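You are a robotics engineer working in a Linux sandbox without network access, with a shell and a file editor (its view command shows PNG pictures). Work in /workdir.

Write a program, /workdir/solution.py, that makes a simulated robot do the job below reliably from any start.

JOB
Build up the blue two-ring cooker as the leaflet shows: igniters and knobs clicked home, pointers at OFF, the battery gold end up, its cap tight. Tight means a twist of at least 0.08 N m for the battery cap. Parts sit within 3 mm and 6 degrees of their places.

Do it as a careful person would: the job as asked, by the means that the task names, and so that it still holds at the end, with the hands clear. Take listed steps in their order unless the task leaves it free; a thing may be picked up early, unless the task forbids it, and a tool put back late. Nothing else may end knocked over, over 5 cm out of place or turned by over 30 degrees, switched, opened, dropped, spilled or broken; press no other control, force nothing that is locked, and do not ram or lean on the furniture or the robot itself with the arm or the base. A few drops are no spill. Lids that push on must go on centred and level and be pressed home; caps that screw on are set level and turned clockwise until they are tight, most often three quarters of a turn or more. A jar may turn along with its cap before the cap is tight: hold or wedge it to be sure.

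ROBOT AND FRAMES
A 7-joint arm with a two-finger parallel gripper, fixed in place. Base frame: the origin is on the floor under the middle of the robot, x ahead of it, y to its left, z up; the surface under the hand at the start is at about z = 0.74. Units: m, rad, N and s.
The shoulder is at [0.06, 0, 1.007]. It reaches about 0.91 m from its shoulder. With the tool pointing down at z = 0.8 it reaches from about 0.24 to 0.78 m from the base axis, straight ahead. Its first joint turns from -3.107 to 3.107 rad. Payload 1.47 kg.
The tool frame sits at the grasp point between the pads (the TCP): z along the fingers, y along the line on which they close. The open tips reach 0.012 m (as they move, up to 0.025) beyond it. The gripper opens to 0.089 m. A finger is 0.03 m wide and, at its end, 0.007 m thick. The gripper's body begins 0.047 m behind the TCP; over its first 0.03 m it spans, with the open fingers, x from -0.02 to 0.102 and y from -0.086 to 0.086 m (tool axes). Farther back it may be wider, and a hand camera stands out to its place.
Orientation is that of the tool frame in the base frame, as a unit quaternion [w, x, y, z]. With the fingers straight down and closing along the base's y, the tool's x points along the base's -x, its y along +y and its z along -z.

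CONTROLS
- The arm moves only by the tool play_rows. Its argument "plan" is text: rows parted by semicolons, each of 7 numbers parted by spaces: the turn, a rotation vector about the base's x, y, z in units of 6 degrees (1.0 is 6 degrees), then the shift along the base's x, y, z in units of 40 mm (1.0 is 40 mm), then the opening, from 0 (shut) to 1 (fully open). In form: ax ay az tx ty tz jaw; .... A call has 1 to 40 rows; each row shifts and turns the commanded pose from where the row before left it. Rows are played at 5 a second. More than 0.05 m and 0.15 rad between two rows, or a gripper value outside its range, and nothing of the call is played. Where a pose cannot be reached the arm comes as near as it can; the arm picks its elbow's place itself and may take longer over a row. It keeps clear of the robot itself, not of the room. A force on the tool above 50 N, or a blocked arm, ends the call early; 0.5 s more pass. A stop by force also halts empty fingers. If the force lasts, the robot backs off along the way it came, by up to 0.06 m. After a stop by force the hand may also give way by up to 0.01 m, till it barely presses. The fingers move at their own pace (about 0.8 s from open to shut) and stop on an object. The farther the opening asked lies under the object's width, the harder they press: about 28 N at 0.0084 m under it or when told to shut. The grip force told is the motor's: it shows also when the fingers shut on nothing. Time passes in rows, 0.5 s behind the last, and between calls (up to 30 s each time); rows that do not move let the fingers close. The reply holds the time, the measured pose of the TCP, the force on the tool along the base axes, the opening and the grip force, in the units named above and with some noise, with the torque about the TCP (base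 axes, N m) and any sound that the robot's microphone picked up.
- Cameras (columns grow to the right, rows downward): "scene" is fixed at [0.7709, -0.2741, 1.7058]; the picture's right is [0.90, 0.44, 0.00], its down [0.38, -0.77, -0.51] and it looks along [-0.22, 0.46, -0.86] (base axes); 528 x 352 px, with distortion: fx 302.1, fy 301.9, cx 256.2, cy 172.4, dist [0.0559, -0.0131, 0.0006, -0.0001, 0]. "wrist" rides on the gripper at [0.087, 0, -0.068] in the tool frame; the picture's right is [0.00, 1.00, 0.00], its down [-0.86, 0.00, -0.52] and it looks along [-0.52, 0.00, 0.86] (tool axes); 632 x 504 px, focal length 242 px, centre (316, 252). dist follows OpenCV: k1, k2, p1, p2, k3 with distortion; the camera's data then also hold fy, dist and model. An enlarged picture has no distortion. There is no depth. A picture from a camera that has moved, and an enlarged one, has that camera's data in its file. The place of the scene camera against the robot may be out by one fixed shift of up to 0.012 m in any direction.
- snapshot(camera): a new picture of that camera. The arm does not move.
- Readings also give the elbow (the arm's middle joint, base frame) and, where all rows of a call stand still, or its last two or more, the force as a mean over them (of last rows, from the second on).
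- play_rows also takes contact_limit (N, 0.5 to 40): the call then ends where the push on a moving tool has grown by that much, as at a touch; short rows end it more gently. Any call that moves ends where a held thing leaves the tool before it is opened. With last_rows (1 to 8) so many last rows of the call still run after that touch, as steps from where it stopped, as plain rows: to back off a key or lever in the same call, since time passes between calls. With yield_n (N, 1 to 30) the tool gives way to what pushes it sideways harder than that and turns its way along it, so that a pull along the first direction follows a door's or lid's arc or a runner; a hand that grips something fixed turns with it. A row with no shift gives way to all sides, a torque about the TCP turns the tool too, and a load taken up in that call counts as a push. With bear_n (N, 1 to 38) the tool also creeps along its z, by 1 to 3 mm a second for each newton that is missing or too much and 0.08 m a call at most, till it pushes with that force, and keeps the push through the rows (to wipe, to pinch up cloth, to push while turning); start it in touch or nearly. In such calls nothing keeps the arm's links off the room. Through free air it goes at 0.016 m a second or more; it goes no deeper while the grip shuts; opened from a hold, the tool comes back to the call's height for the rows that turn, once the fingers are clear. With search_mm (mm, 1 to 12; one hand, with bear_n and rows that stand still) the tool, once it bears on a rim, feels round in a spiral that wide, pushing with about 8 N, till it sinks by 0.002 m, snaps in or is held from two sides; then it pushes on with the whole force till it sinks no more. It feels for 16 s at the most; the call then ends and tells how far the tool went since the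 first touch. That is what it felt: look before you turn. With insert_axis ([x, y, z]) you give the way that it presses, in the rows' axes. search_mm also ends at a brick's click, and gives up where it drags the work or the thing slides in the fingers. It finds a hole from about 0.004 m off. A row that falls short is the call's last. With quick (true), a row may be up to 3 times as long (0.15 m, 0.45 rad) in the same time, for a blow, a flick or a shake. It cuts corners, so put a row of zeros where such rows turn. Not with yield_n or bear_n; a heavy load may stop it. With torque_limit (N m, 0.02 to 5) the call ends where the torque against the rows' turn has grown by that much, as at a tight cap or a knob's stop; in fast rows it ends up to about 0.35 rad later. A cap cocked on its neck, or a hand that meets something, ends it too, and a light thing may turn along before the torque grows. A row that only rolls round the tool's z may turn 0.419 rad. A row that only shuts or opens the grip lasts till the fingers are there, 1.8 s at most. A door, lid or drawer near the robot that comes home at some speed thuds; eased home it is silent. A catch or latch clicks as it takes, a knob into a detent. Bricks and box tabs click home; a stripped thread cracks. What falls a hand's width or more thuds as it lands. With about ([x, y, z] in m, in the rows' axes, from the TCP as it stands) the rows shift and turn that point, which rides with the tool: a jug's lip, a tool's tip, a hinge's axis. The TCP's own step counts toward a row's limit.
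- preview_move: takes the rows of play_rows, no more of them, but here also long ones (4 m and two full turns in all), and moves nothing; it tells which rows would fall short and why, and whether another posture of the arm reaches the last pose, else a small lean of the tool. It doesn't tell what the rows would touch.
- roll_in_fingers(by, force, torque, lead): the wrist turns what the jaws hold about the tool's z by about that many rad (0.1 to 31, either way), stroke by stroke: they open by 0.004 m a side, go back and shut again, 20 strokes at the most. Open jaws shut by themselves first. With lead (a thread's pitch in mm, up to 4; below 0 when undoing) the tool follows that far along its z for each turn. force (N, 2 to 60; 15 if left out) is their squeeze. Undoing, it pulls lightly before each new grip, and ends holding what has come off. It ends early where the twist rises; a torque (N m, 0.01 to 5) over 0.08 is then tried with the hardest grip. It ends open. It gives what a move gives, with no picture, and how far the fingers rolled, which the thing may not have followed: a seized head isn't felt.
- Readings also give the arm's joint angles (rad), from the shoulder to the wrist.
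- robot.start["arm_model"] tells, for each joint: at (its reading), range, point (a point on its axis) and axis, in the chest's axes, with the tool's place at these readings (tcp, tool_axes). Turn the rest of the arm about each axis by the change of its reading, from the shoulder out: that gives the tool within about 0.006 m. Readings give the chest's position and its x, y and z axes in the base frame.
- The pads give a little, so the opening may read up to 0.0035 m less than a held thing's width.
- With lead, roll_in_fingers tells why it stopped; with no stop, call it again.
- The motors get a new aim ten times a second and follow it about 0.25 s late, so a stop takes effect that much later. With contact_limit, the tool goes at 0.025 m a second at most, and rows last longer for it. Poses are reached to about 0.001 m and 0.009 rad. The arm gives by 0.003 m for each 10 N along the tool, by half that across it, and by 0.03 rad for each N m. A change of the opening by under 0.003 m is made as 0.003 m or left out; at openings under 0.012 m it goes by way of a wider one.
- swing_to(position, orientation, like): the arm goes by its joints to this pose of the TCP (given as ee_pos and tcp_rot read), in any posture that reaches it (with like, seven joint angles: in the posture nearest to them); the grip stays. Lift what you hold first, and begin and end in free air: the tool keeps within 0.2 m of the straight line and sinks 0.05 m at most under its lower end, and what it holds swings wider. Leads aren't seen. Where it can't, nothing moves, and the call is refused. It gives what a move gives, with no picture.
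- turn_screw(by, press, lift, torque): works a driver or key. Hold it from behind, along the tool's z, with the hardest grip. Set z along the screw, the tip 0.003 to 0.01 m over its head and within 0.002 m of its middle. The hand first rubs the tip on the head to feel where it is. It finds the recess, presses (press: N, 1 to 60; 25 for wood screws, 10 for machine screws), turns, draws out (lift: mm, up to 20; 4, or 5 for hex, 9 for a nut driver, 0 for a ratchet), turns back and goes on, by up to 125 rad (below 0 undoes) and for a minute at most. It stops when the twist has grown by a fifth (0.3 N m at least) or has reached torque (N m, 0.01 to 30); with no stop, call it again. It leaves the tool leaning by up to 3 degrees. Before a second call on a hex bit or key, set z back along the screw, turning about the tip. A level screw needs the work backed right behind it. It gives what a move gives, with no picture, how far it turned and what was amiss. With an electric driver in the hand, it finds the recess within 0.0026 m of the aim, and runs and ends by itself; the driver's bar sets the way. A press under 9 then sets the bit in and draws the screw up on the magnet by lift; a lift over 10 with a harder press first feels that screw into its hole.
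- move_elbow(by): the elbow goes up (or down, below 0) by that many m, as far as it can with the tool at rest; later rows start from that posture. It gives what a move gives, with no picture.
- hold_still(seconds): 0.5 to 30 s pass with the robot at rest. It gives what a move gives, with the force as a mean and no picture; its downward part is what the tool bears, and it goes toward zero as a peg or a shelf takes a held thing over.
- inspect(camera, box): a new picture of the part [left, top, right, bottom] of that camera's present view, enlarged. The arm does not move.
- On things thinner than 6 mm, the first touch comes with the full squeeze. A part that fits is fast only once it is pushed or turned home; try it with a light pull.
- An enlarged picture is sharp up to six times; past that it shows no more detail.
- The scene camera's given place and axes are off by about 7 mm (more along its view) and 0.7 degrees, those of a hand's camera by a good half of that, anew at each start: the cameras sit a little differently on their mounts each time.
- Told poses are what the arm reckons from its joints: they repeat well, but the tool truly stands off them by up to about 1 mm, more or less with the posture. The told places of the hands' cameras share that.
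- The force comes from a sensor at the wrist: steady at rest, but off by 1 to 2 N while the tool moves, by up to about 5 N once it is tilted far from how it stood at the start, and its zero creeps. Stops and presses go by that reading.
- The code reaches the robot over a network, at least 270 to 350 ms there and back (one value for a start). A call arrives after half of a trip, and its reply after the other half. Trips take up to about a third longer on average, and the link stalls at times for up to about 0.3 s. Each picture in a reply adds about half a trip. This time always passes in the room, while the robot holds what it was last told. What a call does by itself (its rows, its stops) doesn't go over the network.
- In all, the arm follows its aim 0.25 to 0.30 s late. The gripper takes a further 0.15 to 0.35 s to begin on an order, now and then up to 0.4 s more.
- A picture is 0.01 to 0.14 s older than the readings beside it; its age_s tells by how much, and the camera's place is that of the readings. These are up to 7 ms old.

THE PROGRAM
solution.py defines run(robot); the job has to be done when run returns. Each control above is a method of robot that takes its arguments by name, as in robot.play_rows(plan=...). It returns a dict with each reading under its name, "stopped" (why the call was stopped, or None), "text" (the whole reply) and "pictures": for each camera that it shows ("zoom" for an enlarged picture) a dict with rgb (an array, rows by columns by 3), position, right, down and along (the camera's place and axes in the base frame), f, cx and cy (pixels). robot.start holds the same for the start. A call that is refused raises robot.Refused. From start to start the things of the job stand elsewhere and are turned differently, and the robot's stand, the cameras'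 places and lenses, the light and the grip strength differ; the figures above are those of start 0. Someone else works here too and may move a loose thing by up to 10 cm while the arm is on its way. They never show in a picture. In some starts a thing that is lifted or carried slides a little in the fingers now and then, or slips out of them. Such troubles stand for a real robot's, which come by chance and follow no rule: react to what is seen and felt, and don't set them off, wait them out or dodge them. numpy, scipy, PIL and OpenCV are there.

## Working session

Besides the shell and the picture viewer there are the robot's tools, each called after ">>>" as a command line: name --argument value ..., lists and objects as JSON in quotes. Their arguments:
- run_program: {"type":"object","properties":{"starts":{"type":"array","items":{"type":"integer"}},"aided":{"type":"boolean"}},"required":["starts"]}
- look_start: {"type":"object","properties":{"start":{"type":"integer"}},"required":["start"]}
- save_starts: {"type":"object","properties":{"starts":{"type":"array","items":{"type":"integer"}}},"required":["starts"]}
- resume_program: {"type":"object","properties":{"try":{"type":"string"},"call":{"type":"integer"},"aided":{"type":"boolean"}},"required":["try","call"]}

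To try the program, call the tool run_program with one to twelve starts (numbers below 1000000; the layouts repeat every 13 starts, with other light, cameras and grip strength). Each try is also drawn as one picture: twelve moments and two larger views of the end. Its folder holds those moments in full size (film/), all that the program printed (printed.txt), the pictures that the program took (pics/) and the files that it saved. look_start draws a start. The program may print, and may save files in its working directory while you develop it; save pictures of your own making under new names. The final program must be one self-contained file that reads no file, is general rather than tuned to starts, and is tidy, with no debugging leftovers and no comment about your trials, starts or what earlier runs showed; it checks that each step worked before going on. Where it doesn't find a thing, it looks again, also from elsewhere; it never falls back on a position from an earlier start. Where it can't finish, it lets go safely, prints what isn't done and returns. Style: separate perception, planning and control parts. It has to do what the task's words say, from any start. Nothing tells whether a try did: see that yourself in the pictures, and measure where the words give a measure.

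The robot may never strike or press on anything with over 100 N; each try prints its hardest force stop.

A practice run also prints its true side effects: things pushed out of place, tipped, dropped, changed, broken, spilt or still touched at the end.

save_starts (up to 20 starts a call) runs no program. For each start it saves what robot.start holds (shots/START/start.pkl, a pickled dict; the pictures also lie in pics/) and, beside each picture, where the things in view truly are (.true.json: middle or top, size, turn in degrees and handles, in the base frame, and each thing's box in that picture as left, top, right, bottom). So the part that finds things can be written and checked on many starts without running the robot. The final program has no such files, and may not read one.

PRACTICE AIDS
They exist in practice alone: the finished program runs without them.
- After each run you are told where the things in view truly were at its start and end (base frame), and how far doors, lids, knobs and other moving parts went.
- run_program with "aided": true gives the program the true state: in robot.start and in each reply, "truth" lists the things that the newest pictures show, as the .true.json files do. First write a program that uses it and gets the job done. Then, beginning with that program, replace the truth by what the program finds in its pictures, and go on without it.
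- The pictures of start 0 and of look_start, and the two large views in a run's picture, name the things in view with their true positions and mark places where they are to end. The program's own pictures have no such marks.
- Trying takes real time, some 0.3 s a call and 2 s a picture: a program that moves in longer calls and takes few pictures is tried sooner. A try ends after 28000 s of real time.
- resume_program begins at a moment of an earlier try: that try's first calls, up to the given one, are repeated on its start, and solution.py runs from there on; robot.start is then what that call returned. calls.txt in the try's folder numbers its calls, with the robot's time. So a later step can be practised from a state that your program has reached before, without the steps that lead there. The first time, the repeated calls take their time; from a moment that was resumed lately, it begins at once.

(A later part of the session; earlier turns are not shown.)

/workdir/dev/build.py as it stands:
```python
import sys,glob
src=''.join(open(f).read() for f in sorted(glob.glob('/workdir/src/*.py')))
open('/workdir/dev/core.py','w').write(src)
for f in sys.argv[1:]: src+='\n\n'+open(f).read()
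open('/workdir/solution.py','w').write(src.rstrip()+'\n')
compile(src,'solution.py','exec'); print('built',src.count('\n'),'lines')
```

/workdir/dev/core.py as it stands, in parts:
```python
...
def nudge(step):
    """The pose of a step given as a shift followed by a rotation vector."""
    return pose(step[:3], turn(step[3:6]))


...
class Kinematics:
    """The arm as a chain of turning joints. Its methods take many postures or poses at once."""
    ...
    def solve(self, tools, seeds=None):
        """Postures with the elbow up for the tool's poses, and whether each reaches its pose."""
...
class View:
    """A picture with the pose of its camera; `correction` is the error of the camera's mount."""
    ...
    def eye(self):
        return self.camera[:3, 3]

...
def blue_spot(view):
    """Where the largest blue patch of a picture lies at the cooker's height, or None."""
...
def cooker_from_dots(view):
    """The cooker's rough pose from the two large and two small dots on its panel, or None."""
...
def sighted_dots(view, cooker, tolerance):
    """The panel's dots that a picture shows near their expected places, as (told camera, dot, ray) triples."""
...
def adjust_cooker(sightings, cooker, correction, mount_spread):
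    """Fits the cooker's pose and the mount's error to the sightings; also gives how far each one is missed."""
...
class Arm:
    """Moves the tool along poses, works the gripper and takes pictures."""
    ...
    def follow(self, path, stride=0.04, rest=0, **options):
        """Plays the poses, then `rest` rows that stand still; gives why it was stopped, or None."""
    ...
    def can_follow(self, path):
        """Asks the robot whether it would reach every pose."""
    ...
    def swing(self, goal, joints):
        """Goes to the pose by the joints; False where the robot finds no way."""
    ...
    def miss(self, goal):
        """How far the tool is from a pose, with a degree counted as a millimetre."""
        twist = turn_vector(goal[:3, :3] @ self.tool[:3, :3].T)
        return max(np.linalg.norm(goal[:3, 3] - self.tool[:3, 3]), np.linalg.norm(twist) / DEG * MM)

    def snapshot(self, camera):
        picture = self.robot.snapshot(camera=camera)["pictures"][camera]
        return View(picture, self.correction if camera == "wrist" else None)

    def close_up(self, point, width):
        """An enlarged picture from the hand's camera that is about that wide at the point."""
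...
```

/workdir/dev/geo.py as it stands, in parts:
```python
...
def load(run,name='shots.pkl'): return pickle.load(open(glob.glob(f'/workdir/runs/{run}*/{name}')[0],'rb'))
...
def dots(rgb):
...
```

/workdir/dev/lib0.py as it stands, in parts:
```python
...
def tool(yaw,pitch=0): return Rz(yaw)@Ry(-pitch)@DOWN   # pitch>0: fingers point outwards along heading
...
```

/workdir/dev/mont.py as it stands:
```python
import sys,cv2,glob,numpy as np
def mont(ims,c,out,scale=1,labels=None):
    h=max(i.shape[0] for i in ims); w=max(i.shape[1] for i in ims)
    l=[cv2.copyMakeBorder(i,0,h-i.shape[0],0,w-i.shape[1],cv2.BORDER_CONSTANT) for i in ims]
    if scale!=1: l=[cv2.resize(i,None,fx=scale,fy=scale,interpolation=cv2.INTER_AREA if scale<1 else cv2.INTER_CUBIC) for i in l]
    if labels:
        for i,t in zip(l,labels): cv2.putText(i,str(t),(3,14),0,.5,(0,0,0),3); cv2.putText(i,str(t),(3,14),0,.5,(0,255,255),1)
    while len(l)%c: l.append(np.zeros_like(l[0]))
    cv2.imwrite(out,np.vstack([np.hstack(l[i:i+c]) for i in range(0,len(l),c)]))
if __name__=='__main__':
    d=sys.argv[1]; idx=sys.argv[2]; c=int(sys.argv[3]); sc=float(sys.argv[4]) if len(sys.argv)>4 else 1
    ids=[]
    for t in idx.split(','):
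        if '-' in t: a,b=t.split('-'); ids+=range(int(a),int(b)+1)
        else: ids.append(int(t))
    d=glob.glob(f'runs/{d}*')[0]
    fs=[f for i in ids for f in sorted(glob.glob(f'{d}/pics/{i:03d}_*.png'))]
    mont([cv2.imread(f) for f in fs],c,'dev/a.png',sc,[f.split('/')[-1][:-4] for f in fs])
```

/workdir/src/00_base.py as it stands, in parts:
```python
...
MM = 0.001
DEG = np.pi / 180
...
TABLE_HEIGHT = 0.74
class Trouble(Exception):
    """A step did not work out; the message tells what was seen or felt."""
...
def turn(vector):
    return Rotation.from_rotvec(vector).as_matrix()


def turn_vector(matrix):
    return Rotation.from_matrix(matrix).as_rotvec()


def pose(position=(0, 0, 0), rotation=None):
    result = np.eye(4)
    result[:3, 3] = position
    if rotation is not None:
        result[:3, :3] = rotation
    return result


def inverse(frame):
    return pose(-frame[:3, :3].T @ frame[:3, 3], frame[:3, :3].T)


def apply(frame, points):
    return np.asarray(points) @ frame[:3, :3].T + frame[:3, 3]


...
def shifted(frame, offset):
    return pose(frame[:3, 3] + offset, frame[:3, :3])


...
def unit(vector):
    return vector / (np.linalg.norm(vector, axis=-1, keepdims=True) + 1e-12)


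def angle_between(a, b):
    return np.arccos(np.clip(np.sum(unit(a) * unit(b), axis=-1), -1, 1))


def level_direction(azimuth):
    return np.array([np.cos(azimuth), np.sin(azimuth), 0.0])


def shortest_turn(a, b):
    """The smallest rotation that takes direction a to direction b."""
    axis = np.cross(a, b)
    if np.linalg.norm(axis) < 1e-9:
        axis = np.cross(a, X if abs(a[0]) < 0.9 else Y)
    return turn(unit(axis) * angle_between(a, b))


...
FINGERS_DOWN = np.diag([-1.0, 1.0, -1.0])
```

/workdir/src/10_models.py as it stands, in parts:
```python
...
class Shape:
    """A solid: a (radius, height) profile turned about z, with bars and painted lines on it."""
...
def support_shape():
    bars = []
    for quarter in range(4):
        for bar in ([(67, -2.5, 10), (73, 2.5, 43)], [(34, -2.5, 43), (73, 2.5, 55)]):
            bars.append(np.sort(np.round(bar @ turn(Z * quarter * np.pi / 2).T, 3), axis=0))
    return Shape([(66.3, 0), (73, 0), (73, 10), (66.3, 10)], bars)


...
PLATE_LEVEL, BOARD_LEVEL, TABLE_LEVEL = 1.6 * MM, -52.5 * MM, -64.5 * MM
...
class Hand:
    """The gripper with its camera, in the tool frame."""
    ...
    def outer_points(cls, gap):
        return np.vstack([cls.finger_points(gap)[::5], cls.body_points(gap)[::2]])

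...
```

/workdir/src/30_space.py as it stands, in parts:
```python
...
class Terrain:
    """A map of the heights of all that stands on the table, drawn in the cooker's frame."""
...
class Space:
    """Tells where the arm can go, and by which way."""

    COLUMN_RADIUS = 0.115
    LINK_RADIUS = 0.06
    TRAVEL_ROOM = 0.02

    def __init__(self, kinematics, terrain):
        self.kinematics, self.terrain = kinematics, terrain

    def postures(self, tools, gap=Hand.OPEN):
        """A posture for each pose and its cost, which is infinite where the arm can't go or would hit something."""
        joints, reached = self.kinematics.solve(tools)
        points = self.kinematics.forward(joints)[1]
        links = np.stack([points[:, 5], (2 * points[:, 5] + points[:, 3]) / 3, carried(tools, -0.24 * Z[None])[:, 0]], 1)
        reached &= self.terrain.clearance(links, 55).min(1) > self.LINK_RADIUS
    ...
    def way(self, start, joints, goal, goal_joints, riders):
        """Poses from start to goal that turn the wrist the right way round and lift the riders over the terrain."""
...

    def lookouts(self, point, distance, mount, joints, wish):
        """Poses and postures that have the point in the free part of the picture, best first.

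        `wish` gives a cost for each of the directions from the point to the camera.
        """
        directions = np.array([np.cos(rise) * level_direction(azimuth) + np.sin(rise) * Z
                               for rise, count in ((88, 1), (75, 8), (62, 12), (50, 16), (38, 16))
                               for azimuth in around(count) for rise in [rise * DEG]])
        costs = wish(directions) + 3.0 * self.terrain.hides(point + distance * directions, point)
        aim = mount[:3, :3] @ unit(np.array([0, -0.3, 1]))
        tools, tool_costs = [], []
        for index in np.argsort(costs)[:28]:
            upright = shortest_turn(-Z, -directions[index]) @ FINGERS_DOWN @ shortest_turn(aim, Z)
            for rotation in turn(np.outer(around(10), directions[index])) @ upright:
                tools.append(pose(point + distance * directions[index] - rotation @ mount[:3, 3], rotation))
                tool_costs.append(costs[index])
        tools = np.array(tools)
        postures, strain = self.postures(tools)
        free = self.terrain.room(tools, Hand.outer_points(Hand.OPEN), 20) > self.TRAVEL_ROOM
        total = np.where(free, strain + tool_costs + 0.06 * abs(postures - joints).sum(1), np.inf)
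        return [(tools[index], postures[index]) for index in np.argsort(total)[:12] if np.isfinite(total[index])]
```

```bash
cd /workdir; python3 - <<'E'
s=open('/workdir/src/30_space.py').read()
s=s.replace('''    def lookouts(self, point, distance, mount, joints, wish):
        """Poses and postures that have the point in the free part of the picture, best first.

        `wish` gives a cost for each of the directions from the point to the camera.
        """''','''    def lookouts(self, point, distance, mount, joints, wish, heading=np.zeros(3)):
        """Poses and postures that have the point in the free part of the picture, best first.

        `wish` gives a cost for each direction from the point to the camera; the tool's x is drawn to `heading`.
        """''')
s=s.replace('''        total = np.where(free, strain + tool_costs + 0.06 * abs(postures - joints).sum(1), np.inf)
''','''        total = strain + tool_costs + 0.06 * abs(postures - joints).sum(1) - tools[:, :3, 0] @ heading
        total[~free] = np.inf
''')
s=s.replace('''        directions = np.array([np.cos(rise) * level_direction(azimuth) + np.sin(rise) * Z
                               for rise, count in ((88, 1), (75, 8), (62, 12), (50, 16), (38, 16))
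                               for azimuth in around(count) for rise in [rise * DEG]])
''','''        directions = np.array([direction_at(azimuth, rise * DEG) for rise, count in self.LOOKOUT_RINGS
                               for azimuth in around(count)])
''')
s=s.replace('''    TRAVEL_ROOM = 0.02
''','''    TRAVEL_ROOM = 0.02
    LOOKOUT_RINGS = ((88, 1), (75, 8), (62, 12), (50, 16), (38, 16))
''')
open('/workdir/src/30_space.py','w').write(s)
s=open('/workdir/src/00_base.py').read()
s=s.replace('''def shortest_turn(''','''def direction_at(azimuth, rise):
    return np.cos(rise) * level_direction(azimuth) + np.sin(rise) * Z


def shortest_turn(''')
open('/workdir/src/00_base.py','w').write(s)
E
cat > src/50_workplace.py <<'E'
# ======================================================================================
# The job
# ======================================================================================

class Workplace:
    """What is known of the table, and the moves that carry the hand and its camera over it."""

    SAFE_HEIGHT = 1.0
    CALIBRATION_VIEWS = (((0, -10), -90, 50, 0.21, 90), ((0, -10), 180, 55, 0.25, 180), ((0, -10), 0, 55, 0.25, 0),
                         ((-109, -10), -90, 75, 0.15, -90), ((60, -10), 90, 75, 0.15, 90))
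    SURVEY_SPOTS = ((-420, 190), (-270, 170), (-420, -30), (-260, -40), (-90, -70), (90, -70), (260, -40), (420, -30),
                    (270, 170), (420, 190))

    def __init__(self, robot):
        self.arm = Arm(robot)
        self.kinematics = Kinematics(robot.start)
        self.start_views = [View(robot.start["pictures"][camera]) for camera in ("wrist", "scene")]
        self.cooker = None
        self.things = []
        self.load = np.zeros((0, 3))

    def space(self):
        return Space(self.kinematics, Terrain(self.cooker, self.things))

    def cooker_direction(self, azimuth, rise=0):
        return self.cooker[:3, :3] @ direction_at(azimuth * DEG, rise * DEG)

    def travel(self, goal, joints, space):
        """Takes the tool to the pose over all that is in the way; False where the robot can't get there."""
        arm = self.arm
        riders = np.vstack([Hand.outer_points(round(arm.gap, 3)), self.load])
        path = space.way(arm.tool, arm.joints, goal, joints, riders)
        if arm.can_follow(path):
            arm.follow(path, rest=1)
        if arm.miss(goal) > 8 * MM or abs(arm.joints - joints).max() > 1.0:
            return self.swing_over(goal, joints)
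        return True

    def swing_over(self, goal, joints):
        """Goes up, swings by the joints into a posture like the given one, and comes down."""
        arm = self.arm
        for height in (self.SAFE_HEIGHT, self.SAFE_HEIGHT - 0.07):
            above = shifted(goal, Z * max(0, height - goal[2, 3]))
            (above_joints,), (reached,) = self.kinematics.solve(above[None], joints)
            if reached:
                arm.follow([shifted(arm.tool, Z * max(0, height - arm.tool[2, 3]))])
                if arm.swing(above, above_joints) and arm.can_follow([goal]):
                    arm.follow([goal], rest=1)
                    return arm.miss(goal) < 8 * MM
        return False

    def look(self, point, width, distance, wish, heading=np.zeros(3)):
        """An enlarged picture of the point from the best place that the arm gets to, or None."""
        space = self.space()
        for goal, joints in space.lookouts(point, distance, self.arm.mount, self.arm.joints, wish, heading)[:4]:
            if self.travel(goal, joints, space):
                return self.arm.close_up(point, width)
        return None

    def find_cooker(self):
        """Looks down on the blue patches of the first pictures, then all over the table, for the panel's dots."""
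        spots = [spot for spot in map(blue_spot, self.start_views) if spot is not None]
        spots += [0.5 * level_direction(azimuth) + Z * (TABLE_HEIGHT - TABLE_LEVEL)
                  for azimuth in (0, 0.7, -0.7, 1.4, -1.4)]
        for spot in spots:
            for _ in range(2):
                outward = unit((spot - self.kinematics.shoulder) * [1, 1, 0])
                rotation = turn(Z * np.arctan2(-outward[1], -outward[0])) @ FINGERS_DOWN
                goal = pose(spot + 0.22 * Z - 0.07 * outward, rotation)
                if not self.swing_over(goal, self.kinematics.solve(goal[None])[0][0]):
                    break
                view = self.arm.close_up(spot, 0.4)
                self.cooker = cooker_from_dots(view)
                if self.cooker is not None:
                    return view
                spot = blue_spot(self.arm.snapshot("wrist"))
                if spot is None:
                    break
        raise Trouble("the cooker was not found")

    def calibrate(self, first_view):
        """Finds the cooker's exact pose and the error of the camera's mount from the dots, seen from all sides."""
        sightings = sighted_dots(first_view, self.cooker, 8 * MM)
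        for attempt in range(3):
            for (x, y), azimuth, rise, distance, heading in self.CALIBRATION_VIEWS:
                wanted = self.cooker_direction(azimuth + 35 * attempt, rise)
                view = self.look(apply(self.cooker, [x * MM, y * MM, 0]), 1.6 * distance - 0.14, distance,
                                 lambda directions: 2 * angle_between(directions, wanted),
                                 0.5 * self.cooker_direction(heading))
                if view is not None:
                    sightings += sighted_dots(view, self.cooker, 12 * MM)
            cooker, correction, misses = adjust_cooker(sightings, self.cooker, np.eye(4), 5 * MM)
            if np.sum(misses < 0.6 * MM) >= 17:
                self.cooker, self.arm.correction = cooker, correction
                return misses
        raise Trouble("the dots on the cooker's panel were not seen well enough")

    def survey_views(self):
        views = []
        for x, y in self.SURVEY_SPOTS:
            wanted = self.cooker_direction(np.degrees(np.arctan2(y - 90, x / 2)), 78)
            views.append(self.look(apply(self.cooker, [x * MM, y * MM, BOARD_LEVEL]), 0.38, 0.28,
                                   lambda directions: 2 * angle_between(directions, wanted)))
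        return [view for view in views if view is not None]


E
cat > dev/collect.py <<'E'
import pickle, time
class Spy:
    def __init__(s, robot):
        s._r = robot; s.start = robot.start; s.Refused = robot.Refused; s.n = 0; s.truth = {}; s.pics = []; s.tag = ''
        s._note(robot.start)
    def _note(s, r):
        for t in r.get('truth', []) or []:
            s.truth[(t['name'], tuple(np.round(t['centre'], 2)))] = t
    def __getattr__(s, name):
        f = getattr(s._r, name)
        def call(**k):
            r = f(**k); s.n += 1; s._note(r)
            for c, p in (r.get('pictures') or {}).items(): s.pics.append(dict(tag=s.tag, pic=p, n=s.n))
            if r.get('stopped'): print('STOP', s.n, name, r['stopped'])
            if name == 'swing_to': print('swing', s.n, s.tag)
            if name == 'preview_move' and 'every row' not in r['text']: print('PREVIEW', s.n, r['text'][:200])
            return r
        return call
def run(robot):
    np.set_printoptions(precision=2, suppress=True, linewidth=150)
    spy = Spy(robot); w = Workplace(spy)
    spy.tag = 'find'; v = w.find_cooker()
    spy.tag = 'cal'; m = w.calibrate(v)
    print('cooker', w.cooker[:3, 3] * 1000, np.degrees(np.arctan2(w.cooker[1, 0], w.cooker[0, 0])), 'corr', w.arm.correction[:3, 3] * 1000, np.degrees(turn_vector(w.arm.correction[:3, :3])), 'miss', len(m), np.median(m) * 1000, m.max() * 1000)
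    spy.tag = 'survey'; w.survey_views()
    parts = [t for t in spy.truth.values() if not any(k in t['name'] for k in ('cooker', 'board', 'leaflet'))]
    parts = [t for t in parts if any(k in t['name'] for k in ('tube', 'burner', 'support', 'batter', 'igniter', 'knob'))]
    parts.sort(key=lambda t: -apply(inverse(w.cooker), t['centre'])[0])
    sup = support_shape()
    w.things = [(Shape([(0, 0), (75, 0), (75, 70), (0, 70)]), pose(np.array(t['centre']) - [0, 0, .03])) for t in parts if 'support' in t['name']]
    keep = w.things
    dq = []
    for i, t in enumerate(parts):
        p = np.array(t['centre']); size = np.linalg.norm(t['size'][1:]); big = size > .1
        w.things = [k for k in keep if np.linalg.norm(k[1][:2, 3] - p[:2]) > .01]
        seen = []
        for k in range(3):
            spy.tag = f'{i}:{t["name"]}'
            def wish(d):
                c = abs(angle_between(d, Z) - 30 * DEG)
                for s_ in seen: c = c + 2 * np.maximum(0, 55 * DEG - angle_between(d, s_))
                return c
            v = w.look(p, 1.3 * size + .035, .22 if big else .16, wish)
            if v is None: print('no view', t['name']); continue
            seen.append(unit(v.eye - p))
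            dq.append(w.arm.joints - w.kinematics.solve(w.arm.tool[None], w.arm.joints)[0][0])
    print('posture drift', abs(np.array(dq)).max(0), 'calls', spy.n, 'clock', w.arm.reply['clock'], len(parts))
    pickle.dump(dict(pics=spy.pics, truth=list(spy.truth.values()), parts=parts, cooker=w.cooker, correction=w.arm.correction, mount=w.arm.told_mount, start=robot.start), open('data.pkl', 'wb'))
E
python3 dev/build.py dev/collect.py
```

```text
built 862 lines
```

>>> run_program --starts '[0]' --aided true

```text
start 0: the program ran to its end; ended at 393 s after 199 calls; force stops 0; side effects: none; picture: runs/009_start0/film.png
truly, at the start (base frame, m): large burner crown middle [0.201, 0.455, 0.761], turned 47.0 degrees; large burner cap middle [0.292, 0.391, 0.759], turned -45.0 degrees; round pan support middle [0.386, 0.598, 0.777], turned -90.0 degrees; mixing tube middle [0.841, -0.112, 0.748], turned -134.0 degrees; small burner crown middle [0.707, -0.126, 0.761], turned 22.0 degrees; small burner cap middle [0.702, -0.019, 0.759], turned -45.0 degrees; round pan support middle [0.808, 0.059, 0.779], turned -45.0 degrees; igniter battery middle [0.378, 0.206, 0.777], turned -119.0 degrees; spark igniter middle [0.315, 0.333, 0.756], turned 117.0 degrees; control knob middle [0.271, 0.247, 0.759], turned 100.0 degrees; spark igniter middle [0.609, -0.073, 0.756], turned 20.0 degrees; control knob middle [0.516, 0.002, 0.759], turned -151.0 degrees; battery cap middle [0.474, 0.069, 0.766], turned -90.0 degrees; two-ring cooker body middle [0.556, 0.245, 0.786], turned -45.0 degrees; birch plywood board middle [0.534, 0.223, 0.753], turned -45.0 degrees
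truly, at the end (base frame, m): mixing tube middle [0.127, 0.44, 0.751], turned 173.0 degrees; large burner crown middle [0.201, 0.455, 0.761], turned 47.0 degrees; large burner cap middle [0.292, 0.391, 0.759], turned -45.0 degrees; round pan support middle [0.386, 0.598, 0.777], turned -90.0 degrees; mixing tube middle [0.841, -0.112, 0.748], turned -134.0 degrees; small burner crown middle [0.707, -0.126, 0.761], turned 22.0 degrees; small burner cap middle [0.702, -0.019, 0.759], turned -45.0 degrees; round pan support middle [0.808, 0.059, 0.779], turned -45.0 degrees; igniter battery middle [0.378, 0.206, 0.777], turned -119.0 degrees; control knob middle [0.271, 0.247, 0.759], turned 100.0 degrees; spark igniter middle [0.609, -0.073, 0.756], turned 20.0 degrees; control knob middle [0.479, 0.014, 0.751], turned 161.0 degrees; battery cap middle [0.474, 0.069, 0.766], turned -90.0 degrees
swing 1 find
cooker [488.97 178.85 804.47] -45.138890568767444 corr [-0.85  1.85 -9.31] [-0.18 -0.13  0.09] miss 27 0.324031061332872 0.6238198876553326
swing 181 12:large burner crown
posture drift [0.54 0.15 0.71 0.05 0.68 0.26 0.3 ] calls 199 clock 392.1 14
```

```bash
cd /workdir; cat > dev/cal.py <<'E'
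import sys,time,pickle,glob; sys.path.insert(0,'/workdir/dev')
from core import *
np.set_printoptions(precision=2,suppress=True,linewidth=150)
D=pickle.load(open(glob.glob(f'/workdir/runs/{sys.argv[1]}*/data.pkl')[0],'rb'))
S=[];I=[]
for i,p in enumerate(D['pics']):
    if p['tag'] in('find','cal'):
        s=sighted_dots(View(p['pic']),D['cooker'],12*MM); S+=s; I+=[i]*len(s)
cams,dots,rays=(np.array(c) for c in zip(*S)); I=np.array(I)
for usef in (0,1):
    def miss(v):
        fr=shifted(D['cooker']@pose(rotation=turn(Z*v[3])),v[:3]); tr=cams@nudge(v[4:10])
        seen=np.einsum('ni,nij->nj',apply(fr,dots)-tr[:,:3,3],tr[:,:3,:3])
        return seen[:,:2]-rays[:,:2]*seen[:,2:]/(1+v[10]*usef)
    f=least_squares(lambda v:miss(v).ravel()*1000,np.zeros(11),x_scale=1e-3)
    print(f.x*1000); m=miss(f.x)*1000
    for i in np.unique(I): print(i,m[I==i].ravel())
E
python3 dev/cal.py 009
```

```text
[ 0.03 -0.01  0.07  0.12 -0.79  1.89 -9.47 -3.19 -2.43  1.41  0.  ]
0 [-0.02  0.4  -0.05  0.36  0.31  0.25  0.35  0.34]
1 [ 0.01 -0.08 -0.09 -0.14]
2 [-0.25  0.05 -0.35  0.01]
3 [-0.13 -0.09 -0.13 -0.11 -0.27 -0.08 -0.22 -0.16]
4 [0.04 0.51]
5 [-0.07 -0.2  -0.09 -0.25]
6 [ 0.13 -0.04  0.11 -0.04 -0.17 -0.34 -0.23 -0.26]
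7 [0.16 0.32 0.11 0.33]
8 [ 0.08 -0.36  0.1  -0.35 -0.02 -0.45  0.02 -0.53]
9 [0.45 0.35 0.44 0.37]
10 [-0.1   0.13 -0.09  0.05]
[  0.06  -0.05   0.02   0.45  -0.79   2.4  -11.87  -1.19  -2.46   1.47  10.86]
0 [-0.12  0.31 -0.15  0.28  0.38  0.15  0.46  0.2 ]
1 [-0.03 -0.13 -0.1  -0.2 ]
2 [-0.22  0.03 -0.37  0.01]
3 [-0.15 -0.01 -0.07 -0.05 -0.25 -0.04 -0.26 -0.1 ]
4 [0.14 0.42]
5 [ 0.   -0.11 -0.08 -0.32]
6 [ 0.17  0.03  0.17  0.03 -0.27 -0.31 -0.32 -0.29]
7 [0.17 0.32 0.09 0.34]
8 [ 0.03 -0.29  0.13 -0.3  -0.03 -0.4  -0.04 -0.48]
9 [0.44 0.22 0.39 0.39]
10 [-0.09  0.27 -0.04  0.02]
```

View /workdir/runs/009_start0/film.png

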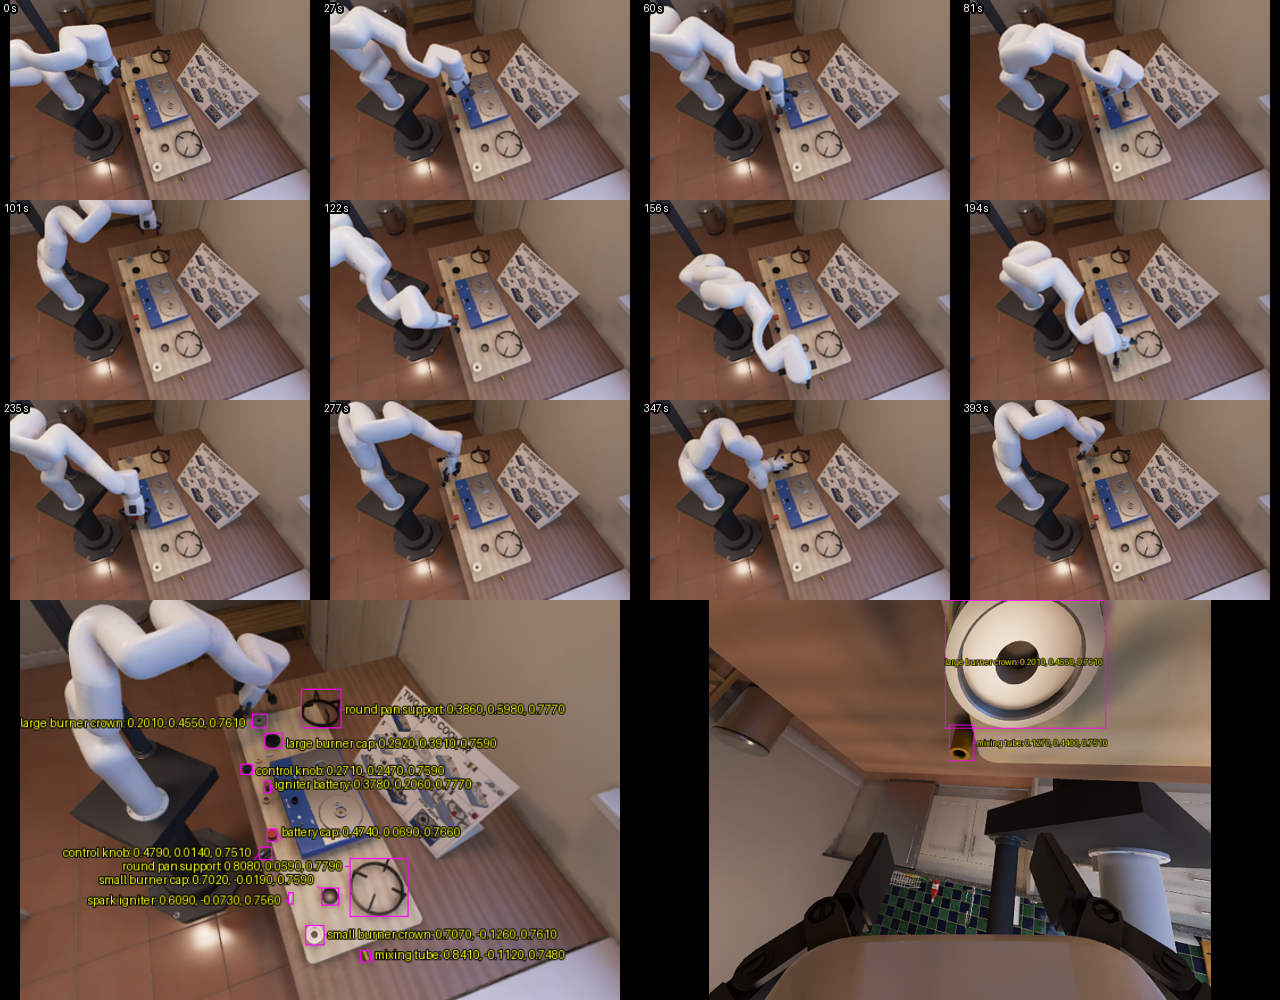

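```bash
cd /workdir; cat > dev/dv.py <<'E'
import sys,pickle,glob; sys.path.insert(0,'/workdir/dev')
from mont import mont
import numpy as np
D=pickle.load(open(glob.glob(f'/workdir/runs/{sys.argv[1]}*/data.pkl')[0],'rb'))
tags=sys.argv[2].split(',')
ids=[i for i,p in enumerate(D['pics']) if any(t==str(i) or (not t.isdigit() and t in p['tag']) for t in tags)]
mont([np.ascontiguousarray(D['pics'][i]['pic']['rgb'][...,::-1]) for i in ids],int(sys.argv[3]),'dev/a.png',float(sys.argv[4]),[f"{i} {D['pics'][i]['tag']}" for i in ids])
E
python3 dev/dv.py 009 find,cal,survey 6 0.42; cp dev/a.png dev/b.png; python3 dev/dv.py 009 : 9 0.28
```

```text
(no output)
```

View /workdir/dev/b.png

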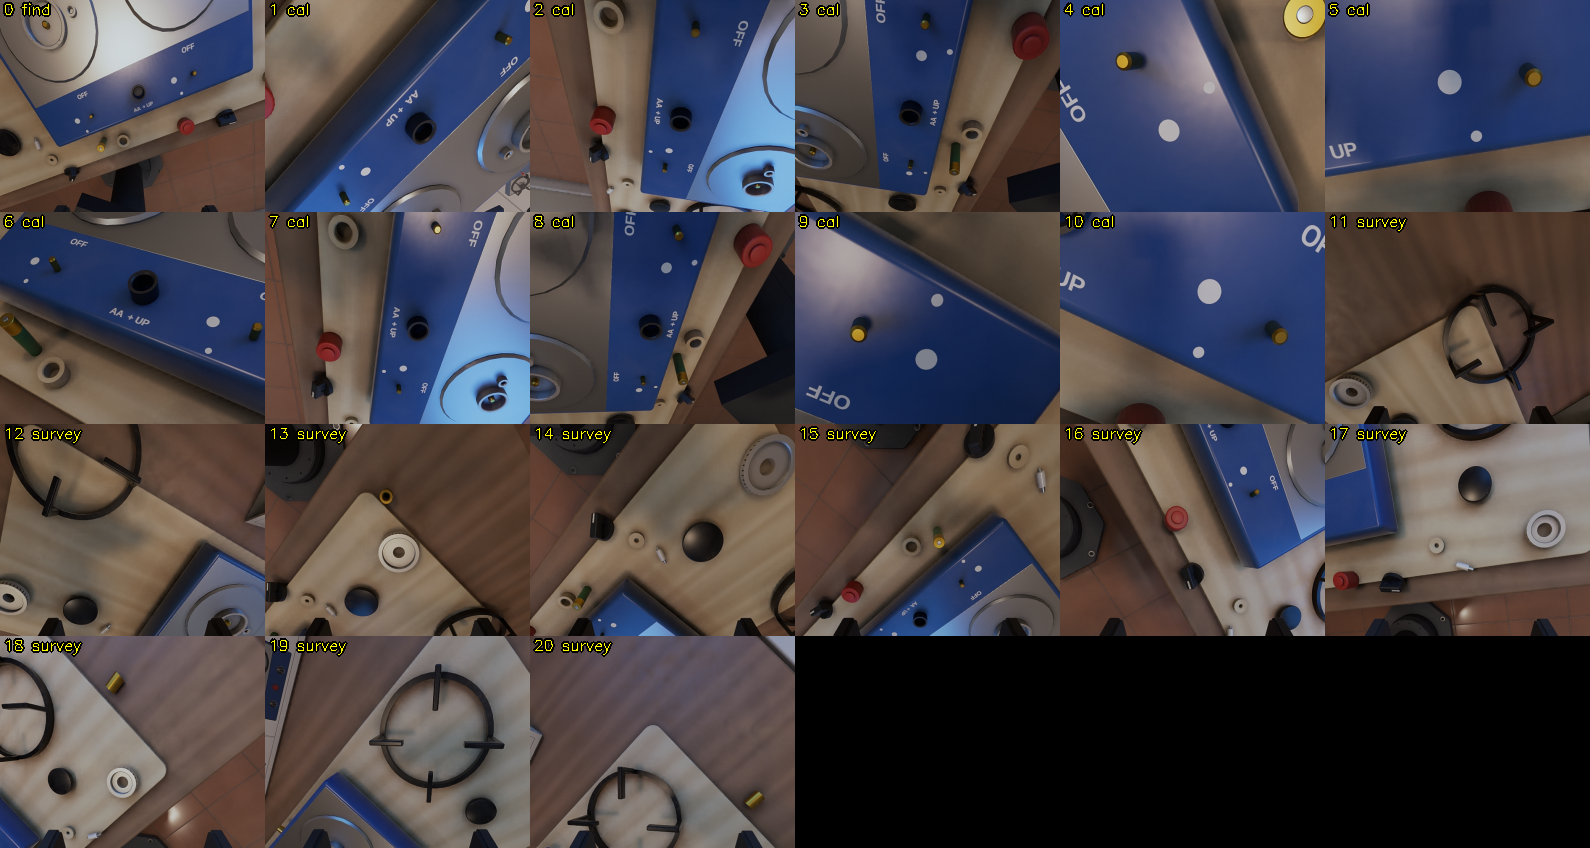

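View /workdir/dev/a.png

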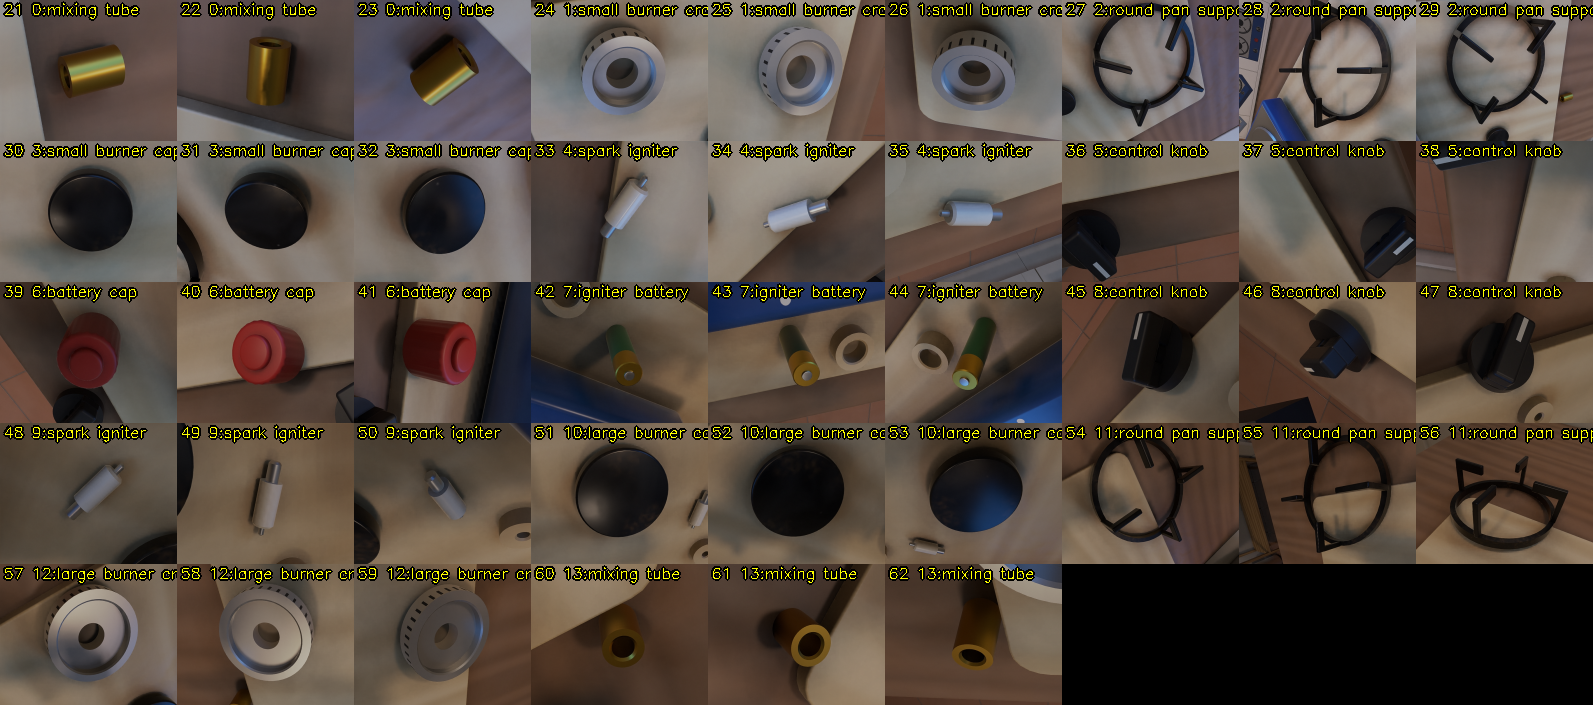

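```bash
cd /workdir; ls -l --time-style=full-iso runs/009_start0 runs/009_start0/pics | awk '{print $7,$9}' | sed -n '2,12p;20,24p;$p'; python3 - <<'E'
s=open('/workdir/src/50_workplace.py').read()
s=s.replace("1.6 * distance - 0.14, distance","1.35 * distance, distance")
s=s.replace("if np.sum(misses < 0.6 * MM) >= 17:","if np.sum(misses < MM) >= 17:")
open('/workdir/src/50_workplace.py','w').write(s)
s=open('/workdir/dev/collect.py').read()
s=s.replace("            s.truth[(t['name'], tuple(np.round(t['centre'], 2)))] = t","            s.truth[(t['name'], tuple(np.round(t['centre'], 2)))] = t; s.last = r['truth']")
s=s.replace("s.pics.append(dict(tag=s.tag, pic=p, n=s.n))","s.pics.append(dict(tag=s.tag, pic=p, n=s.n, truth=r.get('truth')))")
s=s.replace("    keep = w.things\n","    w.things += [(Shape([(0, 0), (t['size'][0] * 500, 0), (t['size'][0] * 500, t['size'][2] * 1000), (0, t['size'][2] * 1000)]), pose(np.array(t['centre']) - [0, 0, t['size'][2] / 2])) for t in parts if 'support' not in t['name']]\n    keep = w.things\n")
s=s.replace("        seen = []\n","        seen = []; w.things = w.things\n")
s=s.replace("            seen.append(unit(v.eye - p))\n","            seen.append(unit(v.eye - p))\n            near = [u for u in spy.last if u['name'] == t['name']]\n            if near and k == 0:\n                u = min(near, key=lambda u: np.linalg.norm(u['centre'] - p))\n                if .003 < np.linalg.norm(u['centre'] - p) < .12: print('moved', t['name']); p = np.array(u['centre'])\n")
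open('/workdir/dev/collect.py','w').write(s)
E
python3 dev/build.py dev/collect.py
```

```text
 
00:00:00.000000000 calls.txt
17:34:33.907499958 data.pkl
17:34:44.691500352 film
00:00:00.000000000 film.png
17:34:33.866974832 pics
17:34:33.879499957 printed.txt
17:30:24.562340112 solution.py
 
 
 
00:00:00.000000000 010_zoom.png
00:00:00.000000000 016_zoom.json
00:00:00.000000000 016_zoom.png
00:00:00.000000000 021_zoom.json
00:00:00.000000000 021_zoom.png
00:00:00.000000000 234_zoom.png
built 867 lines
```

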